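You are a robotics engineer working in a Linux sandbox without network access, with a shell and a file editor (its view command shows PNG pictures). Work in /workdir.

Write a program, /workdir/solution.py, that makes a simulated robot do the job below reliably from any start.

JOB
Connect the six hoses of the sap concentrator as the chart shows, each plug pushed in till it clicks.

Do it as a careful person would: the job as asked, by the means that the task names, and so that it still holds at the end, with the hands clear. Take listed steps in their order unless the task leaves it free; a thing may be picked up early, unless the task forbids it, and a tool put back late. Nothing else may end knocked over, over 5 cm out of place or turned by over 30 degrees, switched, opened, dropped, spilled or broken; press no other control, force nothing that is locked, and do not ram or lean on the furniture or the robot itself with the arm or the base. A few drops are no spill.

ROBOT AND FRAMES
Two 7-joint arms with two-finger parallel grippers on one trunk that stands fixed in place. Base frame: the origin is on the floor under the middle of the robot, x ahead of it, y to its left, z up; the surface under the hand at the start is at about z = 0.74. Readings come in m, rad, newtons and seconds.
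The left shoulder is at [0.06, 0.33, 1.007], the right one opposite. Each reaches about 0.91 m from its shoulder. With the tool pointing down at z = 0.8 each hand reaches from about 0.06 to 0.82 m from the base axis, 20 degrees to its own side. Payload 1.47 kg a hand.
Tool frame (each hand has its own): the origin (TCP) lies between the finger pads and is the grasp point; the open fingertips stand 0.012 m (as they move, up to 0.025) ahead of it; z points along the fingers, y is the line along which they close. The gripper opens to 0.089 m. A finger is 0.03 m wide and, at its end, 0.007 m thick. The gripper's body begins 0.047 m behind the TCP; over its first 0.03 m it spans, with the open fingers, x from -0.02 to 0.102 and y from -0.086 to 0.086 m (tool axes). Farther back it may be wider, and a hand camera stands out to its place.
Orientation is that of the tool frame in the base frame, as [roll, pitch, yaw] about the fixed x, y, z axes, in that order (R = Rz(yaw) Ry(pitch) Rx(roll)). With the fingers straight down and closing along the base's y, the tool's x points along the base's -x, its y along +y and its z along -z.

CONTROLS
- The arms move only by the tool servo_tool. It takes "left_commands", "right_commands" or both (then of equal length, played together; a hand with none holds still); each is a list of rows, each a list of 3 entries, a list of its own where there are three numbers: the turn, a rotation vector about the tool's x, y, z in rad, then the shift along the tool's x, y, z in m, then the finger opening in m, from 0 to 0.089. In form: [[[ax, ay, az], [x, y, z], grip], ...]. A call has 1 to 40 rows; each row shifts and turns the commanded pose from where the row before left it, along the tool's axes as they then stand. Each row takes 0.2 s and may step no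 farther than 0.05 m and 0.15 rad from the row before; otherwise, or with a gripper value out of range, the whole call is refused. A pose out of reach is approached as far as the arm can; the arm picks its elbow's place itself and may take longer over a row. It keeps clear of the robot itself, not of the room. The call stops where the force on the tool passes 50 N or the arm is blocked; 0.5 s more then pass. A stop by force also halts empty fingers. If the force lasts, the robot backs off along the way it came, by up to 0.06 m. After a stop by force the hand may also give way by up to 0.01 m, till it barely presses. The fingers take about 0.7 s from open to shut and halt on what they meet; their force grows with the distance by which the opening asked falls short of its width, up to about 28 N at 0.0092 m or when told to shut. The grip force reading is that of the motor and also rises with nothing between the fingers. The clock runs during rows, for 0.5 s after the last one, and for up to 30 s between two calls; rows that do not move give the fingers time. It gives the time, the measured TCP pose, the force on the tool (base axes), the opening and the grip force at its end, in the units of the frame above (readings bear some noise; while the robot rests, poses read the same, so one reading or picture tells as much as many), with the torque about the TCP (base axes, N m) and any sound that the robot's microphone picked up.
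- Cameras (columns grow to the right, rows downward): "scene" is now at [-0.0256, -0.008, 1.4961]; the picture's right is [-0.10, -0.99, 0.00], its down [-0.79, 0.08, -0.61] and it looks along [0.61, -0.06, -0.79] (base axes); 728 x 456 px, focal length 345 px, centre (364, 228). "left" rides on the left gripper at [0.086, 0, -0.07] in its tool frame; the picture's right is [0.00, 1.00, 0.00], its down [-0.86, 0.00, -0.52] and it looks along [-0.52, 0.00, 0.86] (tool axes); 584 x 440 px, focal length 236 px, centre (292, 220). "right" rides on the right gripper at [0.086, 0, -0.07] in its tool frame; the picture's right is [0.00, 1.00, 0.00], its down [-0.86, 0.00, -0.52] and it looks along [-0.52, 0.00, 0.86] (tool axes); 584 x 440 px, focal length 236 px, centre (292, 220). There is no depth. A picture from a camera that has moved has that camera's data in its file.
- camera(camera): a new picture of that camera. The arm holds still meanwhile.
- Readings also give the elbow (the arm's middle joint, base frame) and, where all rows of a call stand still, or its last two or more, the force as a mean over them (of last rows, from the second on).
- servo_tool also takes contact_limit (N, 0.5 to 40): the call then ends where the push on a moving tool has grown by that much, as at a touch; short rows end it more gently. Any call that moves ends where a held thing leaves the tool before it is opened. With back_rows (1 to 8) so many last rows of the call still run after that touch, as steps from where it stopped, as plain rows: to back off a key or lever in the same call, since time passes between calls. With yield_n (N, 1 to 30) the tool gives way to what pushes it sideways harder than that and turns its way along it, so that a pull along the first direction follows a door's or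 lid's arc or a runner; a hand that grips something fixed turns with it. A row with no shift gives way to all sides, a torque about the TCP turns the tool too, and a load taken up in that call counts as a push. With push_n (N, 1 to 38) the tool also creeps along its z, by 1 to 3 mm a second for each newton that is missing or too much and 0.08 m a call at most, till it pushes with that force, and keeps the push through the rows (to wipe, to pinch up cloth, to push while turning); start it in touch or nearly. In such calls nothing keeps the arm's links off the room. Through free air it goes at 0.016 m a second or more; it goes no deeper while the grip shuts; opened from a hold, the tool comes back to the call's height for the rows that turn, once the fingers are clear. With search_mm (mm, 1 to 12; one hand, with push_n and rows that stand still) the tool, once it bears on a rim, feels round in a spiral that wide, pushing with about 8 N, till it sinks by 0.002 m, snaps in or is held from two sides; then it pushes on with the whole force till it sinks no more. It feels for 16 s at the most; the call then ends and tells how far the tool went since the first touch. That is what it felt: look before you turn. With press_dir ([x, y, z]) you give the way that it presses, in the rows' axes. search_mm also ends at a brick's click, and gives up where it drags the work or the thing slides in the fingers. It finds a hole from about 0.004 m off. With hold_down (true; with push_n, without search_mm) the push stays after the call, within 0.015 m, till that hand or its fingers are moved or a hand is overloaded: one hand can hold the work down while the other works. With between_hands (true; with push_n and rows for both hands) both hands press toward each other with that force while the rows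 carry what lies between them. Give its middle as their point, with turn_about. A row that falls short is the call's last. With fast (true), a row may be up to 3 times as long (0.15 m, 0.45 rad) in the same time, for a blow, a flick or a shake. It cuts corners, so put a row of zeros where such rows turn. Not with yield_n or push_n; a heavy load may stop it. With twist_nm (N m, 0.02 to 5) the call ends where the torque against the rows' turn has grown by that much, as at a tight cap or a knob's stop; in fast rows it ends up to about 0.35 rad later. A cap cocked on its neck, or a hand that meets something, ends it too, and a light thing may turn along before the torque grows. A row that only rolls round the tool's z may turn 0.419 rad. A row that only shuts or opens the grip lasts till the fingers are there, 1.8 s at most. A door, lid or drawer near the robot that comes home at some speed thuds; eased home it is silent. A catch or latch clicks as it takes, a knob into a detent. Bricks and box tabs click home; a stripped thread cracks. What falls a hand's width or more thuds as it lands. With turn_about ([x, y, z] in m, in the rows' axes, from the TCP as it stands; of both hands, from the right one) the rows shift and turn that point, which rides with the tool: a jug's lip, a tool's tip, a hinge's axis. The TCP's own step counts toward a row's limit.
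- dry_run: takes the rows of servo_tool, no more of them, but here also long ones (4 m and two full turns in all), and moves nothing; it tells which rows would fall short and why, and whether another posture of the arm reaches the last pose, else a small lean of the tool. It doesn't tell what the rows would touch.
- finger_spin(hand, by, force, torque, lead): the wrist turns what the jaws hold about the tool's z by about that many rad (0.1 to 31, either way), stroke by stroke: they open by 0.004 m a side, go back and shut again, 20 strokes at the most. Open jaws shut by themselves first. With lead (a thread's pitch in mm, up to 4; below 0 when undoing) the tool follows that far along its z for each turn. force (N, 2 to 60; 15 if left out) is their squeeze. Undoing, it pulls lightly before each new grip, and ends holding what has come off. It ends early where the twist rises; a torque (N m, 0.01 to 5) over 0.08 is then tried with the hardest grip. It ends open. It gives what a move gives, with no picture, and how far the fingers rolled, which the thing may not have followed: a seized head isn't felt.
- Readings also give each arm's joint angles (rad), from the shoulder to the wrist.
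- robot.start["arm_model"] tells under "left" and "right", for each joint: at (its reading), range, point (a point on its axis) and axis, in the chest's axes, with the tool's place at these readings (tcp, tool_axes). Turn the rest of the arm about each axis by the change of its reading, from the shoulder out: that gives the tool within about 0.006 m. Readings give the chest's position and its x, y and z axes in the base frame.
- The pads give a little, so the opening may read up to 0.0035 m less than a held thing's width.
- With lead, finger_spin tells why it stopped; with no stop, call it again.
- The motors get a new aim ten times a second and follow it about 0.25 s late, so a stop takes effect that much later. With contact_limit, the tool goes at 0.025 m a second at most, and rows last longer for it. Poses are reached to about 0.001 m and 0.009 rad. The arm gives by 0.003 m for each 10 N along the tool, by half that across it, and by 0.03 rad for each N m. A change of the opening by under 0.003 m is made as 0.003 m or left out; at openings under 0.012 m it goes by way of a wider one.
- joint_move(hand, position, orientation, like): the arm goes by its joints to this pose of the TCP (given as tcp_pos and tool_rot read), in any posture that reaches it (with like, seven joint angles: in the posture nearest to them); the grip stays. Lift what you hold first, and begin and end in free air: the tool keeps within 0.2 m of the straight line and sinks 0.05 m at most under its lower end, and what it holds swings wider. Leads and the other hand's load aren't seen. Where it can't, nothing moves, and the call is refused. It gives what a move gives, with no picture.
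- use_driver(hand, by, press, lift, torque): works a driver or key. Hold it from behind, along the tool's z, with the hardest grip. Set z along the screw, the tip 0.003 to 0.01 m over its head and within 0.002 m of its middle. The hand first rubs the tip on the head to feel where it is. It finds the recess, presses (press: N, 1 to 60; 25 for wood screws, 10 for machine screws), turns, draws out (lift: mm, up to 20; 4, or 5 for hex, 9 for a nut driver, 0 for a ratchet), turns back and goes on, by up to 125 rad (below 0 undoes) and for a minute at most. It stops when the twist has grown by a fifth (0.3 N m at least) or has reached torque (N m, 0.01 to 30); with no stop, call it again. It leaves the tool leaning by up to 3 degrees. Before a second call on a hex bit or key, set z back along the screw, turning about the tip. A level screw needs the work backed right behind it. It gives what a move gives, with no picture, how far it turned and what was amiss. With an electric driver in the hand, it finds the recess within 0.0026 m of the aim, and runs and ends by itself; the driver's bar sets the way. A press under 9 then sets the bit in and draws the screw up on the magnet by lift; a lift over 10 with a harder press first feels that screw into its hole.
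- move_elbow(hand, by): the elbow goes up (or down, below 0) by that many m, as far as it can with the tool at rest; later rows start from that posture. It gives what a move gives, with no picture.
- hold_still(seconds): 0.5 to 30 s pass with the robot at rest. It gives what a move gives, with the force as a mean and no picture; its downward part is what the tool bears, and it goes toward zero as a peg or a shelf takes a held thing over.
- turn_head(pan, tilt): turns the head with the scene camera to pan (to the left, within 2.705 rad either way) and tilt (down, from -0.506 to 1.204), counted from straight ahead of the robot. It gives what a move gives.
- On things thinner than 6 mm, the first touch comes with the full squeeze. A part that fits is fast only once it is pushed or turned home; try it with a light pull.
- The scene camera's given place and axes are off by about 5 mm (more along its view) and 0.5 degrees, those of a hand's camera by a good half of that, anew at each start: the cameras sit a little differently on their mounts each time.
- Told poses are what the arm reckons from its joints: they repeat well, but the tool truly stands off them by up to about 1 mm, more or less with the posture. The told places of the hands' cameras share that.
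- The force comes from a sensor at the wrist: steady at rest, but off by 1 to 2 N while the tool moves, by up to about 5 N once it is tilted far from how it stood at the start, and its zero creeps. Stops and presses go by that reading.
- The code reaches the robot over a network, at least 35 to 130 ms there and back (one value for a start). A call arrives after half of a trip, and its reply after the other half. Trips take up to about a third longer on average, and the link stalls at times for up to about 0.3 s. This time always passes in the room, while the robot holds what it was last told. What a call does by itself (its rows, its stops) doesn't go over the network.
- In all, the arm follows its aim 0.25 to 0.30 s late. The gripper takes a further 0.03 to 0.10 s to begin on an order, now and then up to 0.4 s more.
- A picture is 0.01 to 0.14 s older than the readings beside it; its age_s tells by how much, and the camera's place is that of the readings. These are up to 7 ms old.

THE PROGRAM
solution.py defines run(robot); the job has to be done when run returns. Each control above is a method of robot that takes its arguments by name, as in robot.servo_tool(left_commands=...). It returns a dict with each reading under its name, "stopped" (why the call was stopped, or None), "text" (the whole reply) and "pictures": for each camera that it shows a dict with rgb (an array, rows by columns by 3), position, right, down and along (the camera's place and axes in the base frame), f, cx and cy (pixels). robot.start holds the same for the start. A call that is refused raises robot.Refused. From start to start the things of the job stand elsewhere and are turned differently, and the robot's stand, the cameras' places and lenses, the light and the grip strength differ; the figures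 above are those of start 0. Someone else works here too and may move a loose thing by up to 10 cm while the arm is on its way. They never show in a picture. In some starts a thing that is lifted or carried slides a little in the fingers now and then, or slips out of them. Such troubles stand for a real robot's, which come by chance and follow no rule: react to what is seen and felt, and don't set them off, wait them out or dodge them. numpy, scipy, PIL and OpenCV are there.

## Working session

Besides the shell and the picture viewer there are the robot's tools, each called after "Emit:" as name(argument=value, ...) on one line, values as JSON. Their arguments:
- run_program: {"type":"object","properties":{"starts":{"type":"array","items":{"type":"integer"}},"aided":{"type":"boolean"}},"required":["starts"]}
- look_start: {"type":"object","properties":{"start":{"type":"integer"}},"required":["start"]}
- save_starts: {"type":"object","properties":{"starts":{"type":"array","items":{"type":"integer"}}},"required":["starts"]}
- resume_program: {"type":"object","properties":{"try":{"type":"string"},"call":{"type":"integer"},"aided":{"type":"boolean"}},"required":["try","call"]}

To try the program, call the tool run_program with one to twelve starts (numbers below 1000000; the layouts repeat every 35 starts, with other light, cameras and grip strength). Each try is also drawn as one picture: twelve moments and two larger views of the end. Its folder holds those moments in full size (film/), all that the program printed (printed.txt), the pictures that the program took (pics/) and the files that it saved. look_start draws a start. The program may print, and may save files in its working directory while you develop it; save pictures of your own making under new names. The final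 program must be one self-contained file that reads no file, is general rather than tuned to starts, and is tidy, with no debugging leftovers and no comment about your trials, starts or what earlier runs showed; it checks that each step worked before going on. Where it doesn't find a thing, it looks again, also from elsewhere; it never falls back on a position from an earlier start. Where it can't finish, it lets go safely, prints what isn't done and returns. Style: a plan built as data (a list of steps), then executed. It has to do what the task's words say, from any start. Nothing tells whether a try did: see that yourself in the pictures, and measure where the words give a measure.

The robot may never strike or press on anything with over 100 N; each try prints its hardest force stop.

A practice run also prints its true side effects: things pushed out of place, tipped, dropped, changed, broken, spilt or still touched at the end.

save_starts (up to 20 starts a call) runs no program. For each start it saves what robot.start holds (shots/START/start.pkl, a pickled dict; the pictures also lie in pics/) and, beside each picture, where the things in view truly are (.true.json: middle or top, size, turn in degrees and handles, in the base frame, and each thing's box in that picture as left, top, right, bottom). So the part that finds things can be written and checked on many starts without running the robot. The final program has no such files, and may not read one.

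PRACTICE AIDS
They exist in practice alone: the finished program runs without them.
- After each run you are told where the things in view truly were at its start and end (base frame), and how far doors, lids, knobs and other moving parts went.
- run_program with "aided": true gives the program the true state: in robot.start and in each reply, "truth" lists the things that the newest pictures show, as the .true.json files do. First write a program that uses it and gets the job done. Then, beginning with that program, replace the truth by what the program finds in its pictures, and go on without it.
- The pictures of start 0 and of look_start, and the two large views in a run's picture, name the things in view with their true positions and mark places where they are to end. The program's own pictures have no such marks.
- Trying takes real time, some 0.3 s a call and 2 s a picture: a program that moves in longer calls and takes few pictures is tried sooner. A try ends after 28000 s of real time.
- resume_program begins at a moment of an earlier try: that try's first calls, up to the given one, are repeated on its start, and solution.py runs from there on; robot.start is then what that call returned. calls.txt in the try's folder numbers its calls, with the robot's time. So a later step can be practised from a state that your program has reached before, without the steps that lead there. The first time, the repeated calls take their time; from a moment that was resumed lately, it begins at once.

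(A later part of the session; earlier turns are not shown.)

```bash
cd /workdir && cat src/d_hoses.py
```

```text
# ---------------------------------------------------------------- finding the hoses

PATH_STEP = 0.005
# In front of a socket: where any plug in it shows, and where only one that is pushed home does.
PLUG_SPAN, PIN_GAP = (0.01, 0.026), (0.0005, 0.0015)


def unhidden(view, pixels):
    """Which pixels of a hand camera lie above the fingers or between them."""
    across, down = np.moveaxis((pixels - view.centre) / view.focal, -1, 0)
    return view.inside(pixels) & ((down < 0.1) | ((np.abs(across) < 0.07) & (down < 0.4)))


def likeness(ratio, colour):
    """From 0 to 1, how much pixels look like a hose; `ratio` is their colour over the table's."""
    red, green, blue = np.moveaxis(ratio, -1, 0)
    light = ratio.mean(-1)
    chroma = (red - (green + blue) / 2 + 0.866j * (green - blue)) / (light + 0.03)
    if colour == "black":
        return np.clip((0.56 - light) / 0.24, 0, 1) * np.clip((0.6 - np.abs(chroma)) / 0.2, 0, 1)
    hue, leeway, saturation = TINTS[colour]
    match = np.clip((leeway - np.abs(wrap(np.angle(chroma) - hue))) / (6 * DEG), 0, 1)
    return match * np.clip((np.abs(chroma) / saturation - 0.2) / 0.55, 0, 1)


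def paleness(ratio):
    """From 0 to 1, how much pixels look like a plug's grey pin."""
    red, green, blue = np.moveaxis(ratio, -1, 0)
    return np.clip((blue / (red + 0.03) - 1.03) / 0.15, 0, 1) * np.clip((red / (blue + 0.03) - 0.5) / 0.15, 0, 1) \
        * np.clip((green - 0.55) / 0.2, 0, 1)


def table_edges(machine, views):
    """The table's left, right and front edge in the machine's frame: where the light drops."""
    def drop(view, s, d, places):
        pixels = view.project(machine.point(s, d))
        light = ndimage.grey_closing(np.median(np.log(sample(view.rgb, pixels).mean(2) + 5), axis=1), 30)
        seen = view.inside(pixels).all(1)
        slope = ndimage.gaussian_filter1d(light, 3, order=1) * ndimage.binary_erosion(seen, iterations=5)
        return places[slope.argmin()]

    out, across = np.arange(0.03, 0.3, 0.001), np.linspace(0.0, 0.25, 60)[None]
    left, right, front = -0.07 - out, ROW[-1] + 0.05 + out, 0.14 + out
    return (drop(views[0], left[:, None], across, left), drop(views[1], right[:, None], across, right),
            drop(views[0], across, front[:, None], front))


Plug = namedtuple("Plug", "colour front heading pitch")


class TableMap:
    """The table seen from above, put together from hand camera pictures."""

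    def __init__(self, machine, edges, views, window, cell):
        self.machine, self.cell = machine, cell
        self.corner = np.array([window[0], window[2]])
        s, d = np.meshgrid(np.arange(window[0], window[1], cell), np.arange(window[2], window[3], cell))
        left, right, front = edges
        behind = (d < 0.003) & (s > MACHINE_ENDS[0]) & (s < MACHINE_ENDS[1])
        table = (s > left + 0.005) & (s < right - 0.005) & (d < front - 0.005) & ~behind
        points = machine.point(s, d, 0.005)
        ratio, total = np.zeros(points.shape), np.zeros(s.shape)
        for view in views:
            pixels = view.project(points)
            seen = table & unhidden(view, pixels)
            if seen.any():
                colours = sample(view.rgb, pixels)
                view.table_colour = np.median(colours[seen], 0) + 1
                weight = seen * (0.3 / np.linalg.norm(points - view.position, axis=2)) ** 24
                ratio += colours / view.table_colour * weight[..., None]
                total += weight
        ratio = np.where(total[..., None] > 0, ratio / np.maximum(total, 1e-30)[..., None], 1.0).astype(np.float32)
        self.pale = paleness(ratio)
        self.likeness = {colour: likeness(ratio, colour).astype(np.float32) for colour in CHART}
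        self.plugs = {colour: self.find_plugs(colour) for colour in CHART}
        self.paths = {colour: self.find_path(colour) for colour in CHART}
        self.masks = {colour: self.find_mask(colour) for colour in CHART}
        self.gaps = {}

    def cells(self, points):
        return (self.machine.local(points)[..., :2] - self.corner) / self.cell

    def places(self, cells):
        s, d = np.moveaxis(np.asarray(cells) * self.cell + self.corner, -1, 0)
        return self.machine.point(s, d)

    def patch(self, image, points, headings, ahead, aside):
        """The image over a rectangle at each point, turned by its heading: one row per point."""
        x, y = grid(ahead, aside)
        cos, sin = np.cos(headings)[:, None], np.sin(headings)[:, None]
        offsets = np.stack([cos * x - sin * y, sin * x + cos * y, 0 * cos * x], -1)
        return sample(image, self.cells(np.reshape(points, (-1, 1, 3)) + offsets))

    def plug_scores(self, colour, fronts, headings):
        def mean(image, first, last, aside):
            return self.patch(image, fronts, headings, np.linspace(first, last, 6), aside).mean(1)

        like = self.likeness[colour]
        sides = [mean(like, -0.023, -0.002, [y, 1.2 * y]) for y in (-0.0047, 0.0047)]
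        flanks = [mean(like, -0.023, 0.0, [y, 1.25 * y]) for y in (-0.0105, 0.0105)]
        return (0.5 * np.minimum(*sides) + 0.5 * np.mean(sides, 0) - 0.25 * (np.mean(flanks, 0) + np.minimum(*flanks))
                + 0.3 * mean(like, -0.004, -0.001, [-0.005, 0.0, 0.005])
                - 0.8 * mean(like, 0.002, 0.012, [-0.005, 0.0, 0.005])
                + 0.3 * mean(self.pale, 0.003, 0.012, [-0.001, 0.001])
                + 0.2 * mean(like, -0.045, -0.03, [-0.001, 0.001]))

    def best_plug(self, colour, tries):
        """(score, plug) for the best fit that is found from these (x, y, heading)."""
        nudges = np.array(list(itertools.product(range(-2, 3), repeat=3))) * [0.0012, 0.0012, 4 * DEG]
        for scale in (1.0, 0.5, 0.25, 0.0):
            scores = self.plug_scores(colour, tries * [1, 1, 0], tries[:, 2])
            x, y, heading = tries[scores.argmax()]
            tries = [x, y, heading] + scale * nudges
        front = np.array([x, y, self.machine.origin[2] + BODY_RADIUS]) - 0.001 * along(heading)
        return scores.max(), Plug(colour, front, heading, 0.0)

    def find_plugs(self, colour):
        """Plugs of this colour lying on the table, the clearest first."""
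        thick = cv2.GaussianBlur(self.likeness[colour], (0, 0), 0.006 / self.cell)
        size = int(0.02 / self.cell) | 1
        rows, columns = np.nonzero((thick == cv2.dilate(thick, np.ones((size, size)))) & (thick > 0.45))
        turns, ahead = grid(np.arange(36) * 10 * DEG, np.arange(3, 12) * 0.002)
        found = []
        for index in np.argsort(-thick[rows, columns])[:10]:
            x, y, _ = self.places([columns[index], rows[index]])
            found.append(self.best_plug(colour, np.c_[x + ahead * np.cos(turns), y + ahead * np.sin(turns), turns]))
        plugs = []
        for score, plug in sorted(found, key=lambda item: -item[0]):
            if score > 0.95 and all(np.linalg.norm(plug.front - other.front) > 0.014 for other in plugs):
                plugs.append(plug)
        return plugs[:2]

    def plug_near(self, plug):
        """The plug close to where it is expected, or None."""
        nudges = np.transpose(grid(*[np.arange(-7, 8) * 0.003] * 2, np.arange(-2, 3) * 10 * DEG))
        score, seen = self.best_plug(plug.colour, [*plug.front[:2], plug.heading] + nudges)
        return seen if score > 0.8 and np.linalg.norm((seen.front - plug.front)[:2]) < 0.018 else None

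    def follow(self, ridge, point, heading, length):
        """Points along a hose from here on, across short gaps where others cover it."""
        turns = np.linspace(-0.6, 0.6, 25)
        path, lost = [], 0
        while len(path) * PATH_STEP < length and lost * PATH_STEP < 0.05:
            rays = self.patch(ridge, point, heading + turns, np.linspace(0.003, 0.024, 8), [0.0])
            scores = rays @ np.linspace(1.5, 0.5, 8) / 8 - 0.3 * turns ** 2
            if scores.max() > 0.05:
                heading += turns[scores.argmax()]
            point = point + PATH_STEP * along(heading)
            path.append(point)
            lost = 0 if self.value(ridge, point) > 0.15 else lost + 1
        return path[:len(path) - lost]

    def find_path(self, colour):
        """Points along the hose of this colour, from one of its plugs if any shows."""
        narrow, wide = (cv2.GaussianBlur(self.likeness[colour], (0, 0), width / self.cell) for width in (0.002, 0.008))
        ridge = np.clip(1.6 * narrow - 1.3 * wide, 0, 1)
        paths = [self.follow(ridge, plug.front - PLUG_LENGTH * along(plug.heading), plug.heading + np.pi, HOSE_LENGTH)
                 for plug in self.plugs[colour]]
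        if len(paths) == 2 and max(map(len, paths)) * PATH_STEP < 0.9 * HOSE_LENGTH:
            paths = [paths[0] + paths[1][::-1]]
        if not paths:
            line = cv2.GaussianBlur(ridge, (0, 0), 0.01 / self.cell) * ridge
            point = self.places(cv2.minMaxLoc(line)[3])
            headings = np.arange(18) * 10 * DEG
            heading = headings[self.patch(ridge, point, headings, np.linspace(-0.02, 0.02, 9), [0.0]).sum(1).argmax()]
            back, forth = (self.follow(ridge, point, heading + turn, HOSE_LENGTH) for turn in (np.pi, 0.0))
            paths = [back[::-1] + [point] + forth]
        return np.reshape(max(paths, key=len), (-1, 3)) * [1, 1, 0] + UP * (self.machine.origin[2] + HOSE_RADIUS)

    def find_mask(self, colour):
        """The cells that this hose covers. Black counts only along its path, since shadows are dark too."""
        mask = np.zeros(self.pale.shape, np.uint8)
        for point in self.paths[colour]:
            cv2.circle(mask, np.rint(self.cells(point)).astype(int), round(HOSE_RADIUS / self.cell), 1, -1)
        for plug, shape in itertools.product(self.plugs[colour], (BODY_SHAPE, PIN_SHAPE)):
            corners = np.concatenate([shape, shape[::-1] * [1, -1]]) @ plug_axes(plug.heading, 0.0).T[:2]
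            cv2.fillConvexPoly(mask, np.rint(self.cells(plug.front + corners)).astype(np.int32), 1)
        if colour != "black":
            core = np.ones((round(0.004 / self.cell),) * 2)
            mask |= cv2.morphologyEx((self.likeness[colour] > 0.5).astype(np.uint8), cv2.MORPH_OPEN, core)
        return mask > 0

    def value(self, image, points):
        return sample(image, self.cells(np.reshape(points, (1, -1, 3))))[0]

    def gap(self, colour):
        """An image of the distance to the nearest hose of another colour."""
        if colour not in self.gaps:
            others = np.any([mask for other, mask in self.masks.items() if other != colour], 0)
            self.gaps[colour] = cv2.distanceTransform((~others).astype(np.uint8), cv2.DIST_L2, 5) * self.cell
        return self.gaps[colour]

    def lies_on(self, upper, lower):
        path = self.paths[lower]
        if len(path) == 0:
            return False
        covered = self.value(self.likeness[upper], path) > 0.5 + self.value(self.likeness[lower], path)
        return bool(np.any(covered & (self.value(self.masks[upper].astype(np.float32), path) > 0.5)))

    def clearances(self, colour, point, heading, length, width):
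        """How far other hoses keep from the places in a rectangle round this point."""
        return self.patch(self.gap(colour), point, [heading], np.linspace(-length, length, 9) / 2,
                          np.linspace(-width, width, 9) / 2)

    def stretch_near(self, colour, point, heading):
        """The middle line of the hose close to where it is expected, or None."""
        aside, turns = grid(np.arange(-20, 21) * 0.0005, np.arange(-8, 9) * 3 * DEG)
        points = point + np.outer(aside, along(heading + np.pi / 2))
        core, flanks = (self.patch(self.likeness[colour], points, heading + turns, np.linspace(-0.015, 0.015, 9), lines)
                        .mean(1) for lines in ([-0.0025, 0.0, 0.0025], [-0.006, 0.006]))
        best = np.argmax(core - flanks)
        return (points[best], heading + turns[best]) if (core - flanks)[best] > 0.3 else None


def plug_axes(heading, pitch):
    return Rotation.from_euler("ZY", [heading, -pitch]).as_matrix()


def outline(view, front, axes, rings, hidden):
    """Points on the silhouette of a round, convex part, in its own frame, and their outward normals.
    What lies farther back than `hidden` is left out."""
    angles = np.arange(16) * np.pi / 8
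    corners = np.concatenate([np.c_[np.full(16, t), r * np.cos(angles), r * np.sin(angles)] for t, r in rings])
    pixels = view.project(front + corners @ axes.T)
    hull = cv2.convexHull(pixels.astype(np.float32), returnPoints=False).ravel()
    points, normals = [], []
    for a, b in zip(hull, np.roll(hull, -1)):
        run = pixels[b] - pixels[a]
        length = np.linalg.norm(run)
        normal = np.array([run[1], -run[0]]) / (length + 1e-9)
        normal *= np.sign(normal @ (pixels[a] - pixels.mean(0)))
        count = int(round(length / 1.5))
        for share in (np.arange(count) + 0.5) / max(count, 1):
            point = corners[a] + share * (corners[b] - corners[a])
            if point[0] >= hidden:
                points.append(point)
                normals.append(normal)
    return np.reshape(points, (-1, 3)), np.reshape(normals, (-1, 2))


def edge_offsets(image, pixels, normals, span, least):
    """How far out along each normal the image falls most steeply; nan where it does not."""
    steps = np.arange(-span - 1.5, span + 1.6, 0.5)
    profile = sample(image, pixels[:, None] + steps[:, None] * normals[:, None])
    fall = -ndimage.gaussian_filter1d(profile, 1.2, axis=1, order=1, mode="nearest")
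    peak = (fall * np.exp(-0.5 * (steps / span) ** 2))[:, 3:-3].argmax(1) + 3
    before, at, after = (fall[np.arange(len(peak)), peak + k] for k in (-1, 0, 1))
    shift = np.clip(0.5 * (before - after) / np.minimum(before - 2 * at + after, -1e-6), -1, 1)
    return np.where(at > least, steps[peak] + 0.5 * shift, np.nan)


def plug_images(view, colour):
    """Two images in which the plug's body and its pin stand out bright."""
    ratio = view.rgb / view.table_colour
    light = ratio.mean(2)
    body = -0.6 * np.log(light + 0.1) if colour == "black" else likeness(ratio, colour) * (0.5 + 0.7 * light)
    return body.astype(np.float32), np.log(ratio[..., 2] + 0.1).astype(np.float32)


def fit_plug(plug, views):
    """The plug's place in space from its outline in several pictures, or None if that does not fit."""
    parts = [(BODY_SHAPE, 1e-4 - PLUG_LENGTH), (PIN_SHAPE, 0.005)]
    images = [plug_images(view, plug.colour) for view in views]
    guess = np.array([*plug.front, plug.heading, plug.pitch, *np.zeros(2 * len(views))])
    spread = np.array([0.01, 0.01, 0.01, 0.3, 0.2, *np.full(2 * len(views), 0.5)])

    def misfit(scaled, edges):
        values = guess + scaled * spread
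        axes = plug_axes(*values[3:5])
        errors = [((view.project(values[:3] + points @ axes.T) - pixels) * normals).sum(1) + swell
                  for (view, points, normals, pixels), swell in zip(edges, values[5:])]
        return np.concatenate([*errors, scaled])

    scaled = np.zeros(len(guess))
    for span in (5.0, 4.0, 3.0, 2.0, 2.0):
        values = guess + scaled * spread
        axes = plug_axes(*values[3:5])
        edges, expected = [], 0
        for view, pair in zip(views, images):
            for (rings, hidden), image in zip(parts, pair):
                points, normals = outline(view, values[:3], axes, rings, hidden)
                if not len(points):
                    return None
                pixels = view.project(values[:3] + points @ axes.T)
                offsets = edge_offsets(image, pixels, normals, span, 0.02)
                good = np.isfinite(offsets) & unhidden(view, pixels)
                edges.append((view, points[good], normals[good], (pixels + offsets[:, None] * normals)[good]))
                expected += len(points)
        scaled = optimize.least_squares(misfit, scaled, args=(edges,), loss="cauchy", f_scale=0.15 * span).x
    values = guess + scaled * spread
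    if (np.abs(misfit(scaled, edges)[:-len(guess)]) < 0.8).sum() < 0.55 * expected:
        return None
    return Plug(plug.colour, values[:3], values[3], values[4])


def sockets_showing(views, machine, near, far):
    """The sockets in front of which, from `near` to `far`, the colour of their own hose shows."""
    found = set()
    for socket, colour in COLOURS.items():
        view = min(views, key=lambda view: np.linalg.norm(view.position - machine.socket(socket)))
        s, d = np.meshgrid(SOCKETS[socket] + np.linspace(-0.0015, 0.0015, 3), np.linspace(near, far, 7))
        ratio = sample(view.rgb, view.project(machine.point(s, d, SOCKET_HEIGHT))) / view.table_colour
        if likeness(ratio, colour).mean() > 0.45:
            found.add(socket)
    return found
```

```bash
cd /workdir && cat src/e_moves.py
```

```text
# ---------------------------------------------------------------- choosing the moves

GRIP_TILT = 7 * DEG         # keeps the wrist off the tanks while a plug goes in
GRIP_BACK = 0.023           # from the front of a plug's body back to the TCP
FINGER_LENGTH = 0.0255      # from the TCP to the tips of nearly shut fingers
PLUG_OPENING, HOSE_OPENING = 0.022, 0.016
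CARRY_HEIGHT, HANG_HEIGHT = 0.105, 0.39
TAIL_BACK = 0.09            # how far behind a lifted plug its hose hangs down
BOW_RADIUS = 0.09           # of the curve in which a hose leaves its socket
TAIL_SWINGS = np.array([-85, -77, -70, -63, -56, 56, 63, 70, 77, 85]) * DEG
HARD = 4.0                  # the cost of what is better avoided by an extra move

Move = namedtuple("Move", "cost grip route socket")


class Grip(namedtuple("Grip", "colour hand pose overhang plug")):
    """`plug` is None for a grip on the hose itself; `overhang` reaches to the front of the plug's body."""

    @property
    def radius(self):
        return HOSE_RADIUS if self.plug is None else BODY_RADIUS

    @property
    def opening(self):
        return HOSE_OPENING if self.plug is None else PLUG_OPENING


def tip_corners(opening):
    return np.array([[x, y * (0.007 + opening / 2), FINGER_LENGTH] for x in (-0.015, 0.015) for y in (-1, 1)])


def standing(machine, pose, opening):
    """The pose at the height where the fingertips touch the table."""
    return pose.at_height(machine.origin[2] - (tip_corners(opening) @ pose.axes[2]).min())


def plug_grasp(machine, plug, overhang=GRIP_BACK):
    pose = Pose(plug.front - overhang * along(plug.heading), plug.heading, GRIP_TILT + plug.pitch)
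    return standing(machine, pose, PLUG_OPENING)


def room(machine, pose, opening, filled=()):
    """The hand's least distance from the machine and the plugs in the `filled` sockets."""
    side = 0.053 + opening / 2
    shape = [(-0.02, side, -0.038), (0.02, side, -0.038), (-0.02, 0.0, -0.047), (0.065, 0.02, -0.065),
             (0.11, 0.02, -0.06), (-0.035, 0.045, -0.15), (0.04, 0.045, -0.15)]
    corners = np.concatenate([tip_corners(opening), shape, np.multiply(shape, [1, -1, 1])])
    s, d, h = machine.local(pose.point + corners @ pose.axes.T).T
    front = np.select([h > 0.26, h > 0.115], [-0.15, -0.018], 0.0)
    for socket in filled:
        front[(np.abs(s - SOCKETS[socket]) < 0.03) & (h < 0.08)] = PLUG_LENGTH
    return float(np.max([d - front, MACHINE_ENDS[0] - s, s - MACHINE_ENDS[1]], axis=0).min())


def passable(machine, hand, waypoints, opening=PLUG_OPENING):
    """The way from the first waypoint to the last, bent to stay within reach and off the machine."""
    route = []
    for pose in interpolate(waypoints, 0.06, 0.45)[1:-1]:
        pose = leaning(hand, pose)
        while room(machine, pose, opening) < 0.004:
            pose = pose.moved(-0.005 * machine.inward)
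        route.append(pose)
    return route + [waypoints[-1]]


def gate(machine, socket):
    """Where a plug waits, above and in front of its socket."""
    return Pose(machine.point(SOCKETS[socket], 0.058, CARRY_HEIGHT), machine.heading, GRIP_TILT)


def pressing(machine, end):
    """How far the arm must be able to reach when it presses a plug home from this gate."""
    return end.moved(0.052 * machine.inward - 0.03 * UP)


def bend(machine, socket, pose):
    """By how much a hose from this socket has curved to the right when it passes through the pose."""
    chord = bearing(pose.point - machine.socket(socket))
    return wrap(chord - machine.heading - np.pi) + wrap(pose.heading - chord)


def closing_gate(machine, grasp, first, second):
    """The gate of the second socket, wound so that the hose ends in a plain bow without a twist."""
    side = np.sign(SOCKETS[second] - SOCKETS[first])
    return gate(machine, second)._replace(heading=grasp.heading + side * np.pi - bend(machine, first, grasp))


def bow_waypoints(machine, grasp, first, second, end):
    """Swings the second plug round the first one's socket."""
    side = np.sign(SOCKETS[second] - SOCKETS[first])
    start = grasp.at_height(end.point[2])
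    corner = end._replace(heading=end.heading - side * 40 * DEG).moved(
        -side * 0.035 * machine.right - 0.045 * machine.inward)
    s, d, _ = (machine.local([start.point, corner.point]) - [SOCKETS[first], PLUG_LENGTH, 0.0]).T
    radii, angles, headings = (np.linspace(*pair, 6)[1:-1] for pair in
                               (np.hypot(s, d), np.arctan2(s, d), (start.heading, corner.heading)))
    points = machine.point(SOCKETS[first] + radii * np.sin(angles),
                           np.clip(PLUG_LENGTH + radii * np.cos(angles), 0.1, 0.26), CARRY_HEIGHT)
    return [start, *(Pose(point, heading, GRIP_TILT) for point, heading in zip(points, headings)), corner, end]


def laid_hose(machine, socket, swing, length):
    """The point and heading this far along a hose that curves from its socket by `swing`, then runs straight."""
    turned = np.clip(swing, -length / BOW_RADIUS, length / BOW_RADIUS)
    straight = length - BOW_RADIUS * abs(turned)
    s = np.sign(swing) * BOW_RADIUS * (1 - np.cos(turned)) + straight * np.sin(turned)
    d = BOW_RADIUS * np.sin(abs(turned)) + straight * np.cos(turned)
    return machine.point(SOCKETS[socket] + s, PLUG_LENGTH + d, BODY_RADIUS), machine.heading + np.pi + turned


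def straight_hose(pose, length):
    """The point and heading this far along a hose that trails straight behind a pose."""
    return pose.point - length * along(pose.heading), pose.heading + np.pi


def hanging_waypoints(machine, hand, grasp, curve, end):
    """Lifts the whole hose clear, then lays it along the curve, from its far plug toward `end`."""
    laying = []
    for length, height in ((0.40, HANG_HEIGHT), (0.30, 0.31), (0.22, 0.23), (0.16, 0.16)):
        point, heading = curve(length)
        heading = end.heading + min(1.0, length / 0.3) * wrap(heading + np.pi - end.heading)
        pose = Pose(point, heading, GRIP_TILT).at_height(machine.origin[2] + height)
        heading = relaxed(hand, pose.moved(TAIL_BACK * along(heading))).heading
        laying.append(pose._replace(heading=heading).moved(TAIL_BACK * along(heading)))
    s = np.clip(machine.local(grasp.point)[0], -0.05, ROW[-1] + 0.05)
    return [grasp.moved(0.08 * UP), Pose(machine.point(s, 0.17, HANG_HEIGHT), grasp.heading, GRIP_TILT), *laying, end]


class Chooser:
    """Weighs the moves that one survey of the table allows."""

    def __init__(self, machine, edges, table, filled, tried):
        self.machine, self.edges, self.table = machine, edges, table
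        self.filled, self.tried = filled, tried
        self.known_tails = {}

    def anchor(self, colour):
        """The hose's sockets as (filled, empty) if just one of them is filled."""
        first, second = sorted(CHART[colour], key=lambda socket: socket not in self.filled)
        return (first, second) if first in self.filled and second not in self.filled else None

    def edge_distance(self, point):
        s, d, _ = self.machine.local(point)
        return min(s - self.edges[0], self.edges[1] - s, self.edges[2] - d)

    def repeat_cost(self, colour, hand, point):
        """Makes a place less attractive where a move has been tried and the hose still lies."""
        return sum((1.5 if hand == grip.hand else 0.7) for grip in self.tried
                   if grip.colour == colour and np.linalg.norm((grip.pose.point - point)[:2]) < 0.015)

    def grip_cost(self, grip):
        pose, opening = grip.pose, grip.opening
        if self.edge_distance(pose.point) < 0.005 or room(self.machine, pose, opening, self.filled) < 0.005:
            return np.inf
        tips = pose.point + FINGER_LENGTH * pose.axes[:, 2]
        gaps = self.table.clearances(grip.colour, tips, pose.heading, 0.032, opening + 0.014)
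        covered = np.mean(gaps < 0.0005)
        crowding = 2 * HARD + 30 * covered if covered else max(0.0, 1 - gaps.min() / 0.008)
        return strain_cost(grip.hand, [pose]) + crowding + self.repeat_cost(grip.colour, grip.hand, pose.point)

    def usable(self, colour, places):
        """(cost, grip) for each way to take hold at these (pose, overhang, plug)."""
        grips = [Grip(colour, hand, wound_pose, overhang, plug) for pose, overhang, plug in places
                 for hand in SHOULDERS for wound_pose in windings(hand, pose)]
        return [(cost, grip) for cost, grip in ((self.grip_cost(grip), grip) for grip in grips) if np.isfinite(cost)]

    def plug_grips(self, colour, overhang=GRIP_BACK):
        return self.usable(colour, [(plug_grasp(self.machine, plug, overhang), overhang, plug)
                                    for plug in self.table.plugs[colour]])

    def stretches(self, colour):
        """(point, heading toward the nearer loose end, length to that end) along the hose."""
        path, anchor = self.table.paths[colour], self.anchor(colour)
        if anchor and len(path) and not self.table.plugs[colour]:
            distance = np.linalg.norm(path[[0, -1]] - self.machine.socket(anchor[0]), axis=1)
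            path = path if distance[0] > distance[1] else path[::-1]
        found = []
        for index in range(3, len(path) - 3, 2):
            heading, length = bearing(path[index - 3] - path[index + 3]), (index + 1) * PATH_STEP
            if not anchor and length > HOSE_LENGTH / 2:
                heading, length = heading + np.pi, HOSE_LENGTH - length
            if 0.018 < length < 0.6 * HOSE_LENGTH:
                found.append((path[index], heading, length))
        return found

    def hose_grips(self, colour):
        return self.usable(colour, [(standing(self.machine, Pose(point, heading), HOSE_OPENING), length + PLUG_LENGTH, None)
                                    for point, heading, length in self.stretches(colour)])

    def spot_cost(self, plug):
        """How bad a place this is to leave a plug that is to be taken up again."""
        middle = plug.front - 0.015 * along(plug.heading)
        if (self.edge_distance(plug.front) < 0.04
                or room(self.machine, plug_grasp(self.machine, plug), PLUG_OPENING, SOCKETS) < 0.015):
            return np.inf
        clearance = self.table.clearances(plug.colour, middle, plug.heading, 0.05, 0.002).min()
        return 2 * max(0.0, 1 - clearance / 0.055) ** 2 + max(0.0, 1 - self.edge_distance(plug.front) / 0.06)

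    def socket_cost(self, hand, *poses):
        """The strain of a way that ends at a gate."""
        return strain_cost(hand, [*poses, pressing(self.machine, poses[-1])])

    def grasps(self, plug):
        return [(hand, pose) for hand in SHOULDERS for pose in windings(hand, plug_grasp(self.machine, plug))]

    def closing_cost(self, plug, first, second):
        """How hard it would be to bring this plug to the second socket."""
        ends = [(hand, grasp, closing_gate(self.machine, grasp, first, second)) for hand, grasp in self.grasps(plug)]
        return min(self.socket_cost(hand, grasp, end) + 0.1 * abs(end.heading - grasp.heading)
                   for hand, grasp, end in ends)

    def onward_cost(self, plug):
        """How hard it would be to finish the hose from a plug that lies here."""
        if anchor := self.anchor(plug.colour):
            return self.closing_cost(plug, *anchor)
        return min(self.socket_cost(hand, grasp, end) + min(cost for cost, _, _ in self.tails(plug.colour, first))
                   for hand, grasp in self.grasps(plug) for first in CHART[plug.colour]
                   for end in windings(hand, gate(self.machine, first)))

    def tails(self, colour, first):
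        """(closing cost, swing, loose plug) for the ways the hose may be left lying once its first plug is in."""
        if first not in self.known_tails:
            second, = set(CHART[colour]) - {first}
            plugs = [(swing, Plug(colour, *laid_hose(self.machine, first, swing, HOSE_LENGTH + 0.015), 0.0))
                     for swing in TAIL_SWINGS]
            self.known_tails[first] = [(min(HARD, self.closing_cost(plug, first, second)), swing, plug)
                                       for swing, plug in plugs if self.edge_distance(plug.front) > 0.04]
        return self.known_tails[first]

    def best(self, drafts, count=6):
        """Works the cheapest drafts of (cost, grip, waypoints, socket) out into moves."""
        moves = []
        for cost, grip, waypoints, socket in sorted(drafts, key=lambda draft: draft[0]):
            if len(moves) == count or not np.isfinite(cost):
                break
            route = passable(self.machine, grip.hand, [grip.pose, *waypoints])
            if np.isfinite(strain_cost(grip.hand, route)):
                moves.append(Move(cost, grip, route, socket))
        return moves

    def hanging(self, grip, curve, end):
        """The cost and the waypoints of carrying a whole hose by one plug."""
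        waypoints = hanging_waypoints(self.machine, grip.hand, grip.pose, curve, end)
        strain = strain_cost(grip.hand, [leaning(grip.hand, pose) for pose in waypoints[2:-1]] + [end])
        askew = abs(wrap(waypoints[2].heading + np.pi - curve(HOSE_LENGTH)[1]))
        return strain + 0.6 * askew + 0.08 * abs(waypoints[2].heading - grip.pose.heading), waypoints

    def first_plugs(self, colour):
        drafts = []
        for (grip_cost, grip), first in itertools.product(self.plug_grips(colour), CHART[colour]):
            for (closing, swing, tail), end in itertools.product(self.tails(colour, first),
                                                                 windings(grip.hand, gate(self.machine, first))):
                cost, waypoints = self.hanging(grip, partial(laid_hose, self.machine, first, swing), end)
                cost += grip_cost + closing + self.spot_cost(tail) + 0.5 * self.socket_cost(grip.hand, end)
                drafts.append((cost, grip, waypoints, first))
        return self.best(drafts)

    def second_plugs(self, colour):
        first, second = self.anchor(colour)
        drafts = []
        for cost, grip in self.plug_grips(colour):
            plain = closing_gate(self.machine, grip.pose, first, second)
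            for end in windings(grip.hand, plain):
                twist = HARD if abs(end.heading - plain.heading) > 1 else 0.0
                drafts.append((cost + twist + self.socket_cost(grip.hand, end), grip,
                               bow_waypoints(self.machine, grip.pose, first, second, end), second))
        return self.best(drafts)

    def drags(self, grip):
        """Drafts that draw what is gripped a short way, till its plug is in the clear and within easy reach."""
        anchor, pose = self.anchor(grip.colour), grip.pose
        drafts = []
        for across, d, turn in itertools.product(np.arange(-6, 7) * 0.04, np.arange(0.11, 0.28, 0.03),
                                                 np.arange(-2, 3) * 25 * DEG):
            point = self.machine.point(self.machine.local(pose.point)[0] + across, d)
            end = Pose(point, pose.heading + turn, pose.tilt).at_height(pose.point[2] + 0.015)
            shift = end.point - pose.point
            if np.linalg.norm(shift[:2]) + 0.05 * abs(turn) < 0.03:
                continue
            if anchor:
                chord = point - self.machine.socket(anchor[0])
                share = np.linalg.norm(chord[:2]) / (HOSE_LENGTH + 2 * PLUG_LENGTH - grip.overhang)
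                if not 0.6 < share < 0.92 or abs(wrap(end.heading - bearing(chord))) > 1.0:
                    continue
            plug = Plug(grip.colour, end.point + grip.overhang * along(end.heading), end.heading, 0.0)
            cost = self.spot_cost(plug) + strain_cost(grip.hand, [end])
            if np.isfinite(cost):
                cost += (min(HARD, self.onward_cost(plug)) + 2 * np.linalg.norm(shift[:2]) + 0.3 * abs(turn)
                         + 6 * max(0.0, -shift @ along(pose.heading)))
                drafts.append((cost, grip, [pose.moved(0.06 * UP), end.moved(0.04 * UP), end], None))
        return drafts

    def transfers(self, grip):
        """Drafts that carry a loose hose by its plug and lay it down along the table."""
        if grip.plug is None or self.anchor(grip.colour):
            return []
        drafts = []
        for s, d, side in itertools.product(np.arange(0.0, 0.81, 0.08), (0.19, 0.22, 0.25), (-1, 1)):
            pose = Pose(self.machine.point(s, d), self.machine.heading + side * np.pi / 2, grip.pose.tilt)
            plug = Plug(grip.colour, pose.point + grip.overhang * along(pose.heading), pose.heading, 0.0)
            tail = Plug(grip.colour, *straight_hose(pose, HOSE_LENGTH + PLUG_LENGTH), 0.0)
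            spots = self.spot_cost(plug) + 0.3 * self.spot_cost(tail)
            for end in windings(grip.hand, pose.at_height(grip.pose.point[2] + 0.015)) if np.isfinite(spots) else ():
                cost, waypoints = self.hanging(grip, partial(straight_hose, end), end)
                drafts.append((1 + cost + spots + self.onward_cost(plug), grip, waypoints, None))
        return drafts

    def shifts(self, colour):
        grips = [(cost + 12 * abs(grip.overhang - GRIP_BACK), grip)
                 for cost, grip in self.plug_grips(colour) + self.plug_grips(colour, 0.0) + self.hose_grips(colour)]
        return self.best([(cost + draft[0], *draft[1:]) for cost, grip in sorted(grips, key=lambda item: item[0])[:4]
                          for draft in self.drags(grip) + self.transfers(grip)])

    def rakes(self, colour):
        """Moves that reach behind a hose with shut fingers and draw it away from the machine."""
        moves = []
        for (point, heading, length), far in itertools.product(self.stretches(colour), (0.115, 0.14, 0.17)):
            s, d, _ = self.machine.local(point)
            slant = abs(np.sin(heading - self.machine.heading - np.pi / 2))
            behind = max(0.0135, d - 0.013 - 0.015 * slant)
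            if d > far - 0.04 or slant > 0.7:
                continue
            corridor = self.machine.point(s, np.linspace(behind, far, 10))
            gaps = self.table.value(self.table.gap(colour), corridor)
            plug = Plug(colour, point + (length + PLUG_LENGTH) * along(heading) + (d - far - 0.01) * self.machine.inward,
                        heading, 0.0)
            cost = (8 * abs(length - 0.04) + max(0.0, 0.012 + 0.015 * slant - (d - behind)) / 0.003
                    + 3 * max(0.0, 1 - gaps[0] / 0.018) + 1.5 * np.mean(gaps < 0.02)
                    + 0.5 * min(2.0, self.spot_cost(plug)) + far)
            for hand, side in itertools.product(SHOULDERS, (-1, 1)):
                route = [raking(self.machine, hand, corner, side, self.filled) for corner in corridor]
                if all(route):
                    total = cost + strain_cost(hand, route) + self.repeat_cost(colour, hand, route[0].point)
                    moves.append(Move(total, Grip(colour, hand, route[0], length, None), route[1:], None))
        return sorted((move for move in moves if np.isfinite(move.cost)), key=lambda move: move.cost)

    def lies_free(self, colour):
        """Whether a plug of this hose stays within the hand's reach when all sockets are filled."""
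        return any(room(self.machine, plug_grasp(self.machine, plug), PLUG_OPENING, SOCKETS) > 0.007
                   for plug in self.table.plugs[colour])

    def order(self, colours):
        """Hoses that lie on top go first, and so do those that another's bow would cover."""
        def harm(early, late):
            left, right = sorted(SOCKETS[socket] for socket in CHART[early])
            places = [self.machine.local(plug.front) for plug in self.table.plugs[late]]
            covered = [left - 0.03 < s < right + 0.03 and d < 0.19 for s, d, _ in places]
            return (1.5 * self.table.lies_on(late, early) + 0.4 * sum(covered) + all(covered)
                    + 10 * bool(self.anchor(late)) + 2 * blocked[early])

        blocked = {colour: all(cost > HARD for cost, _ in self.plug_grips(colour)) for colour in colours}
        harms = {pair: harm(*pair) for pair in itertools.permutations(colours, 2)}
        return min(itertools.permutations(colours),
                   key=lambda order: sum(harms[pair] for pair in itertools.combinations(order, 2)))


def strain_cost(hand, poses):
    worst = max(effort(hand, pose) for pose in poses)
    return 2 * worst ** 2 if worst < 1 else np.inf


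def raking(machine, hand, corner, side, filled):
    """Shut fingers with their lowest edge at `corner`, leaning just enough for the hand to clear the machine."""
    heading = wound(hand, corner, machine.heading - side * np.pi / 2)
    for roll in np.arange(4, 41, 2) * DEG:
        pose = Pose(corner, heading, 0.0, side * roll)
        pose = pose.moved(-pose.axes @ [0.0, -side * 0.007, FINGER_LENGTH])
        tips = machine.local(corner)[1] - 0.014 * np.cos(roll)
        if room(machine, pose, 0.0, filled) > min(0.006, tips - 0.0005):
            return pose
    return None
```

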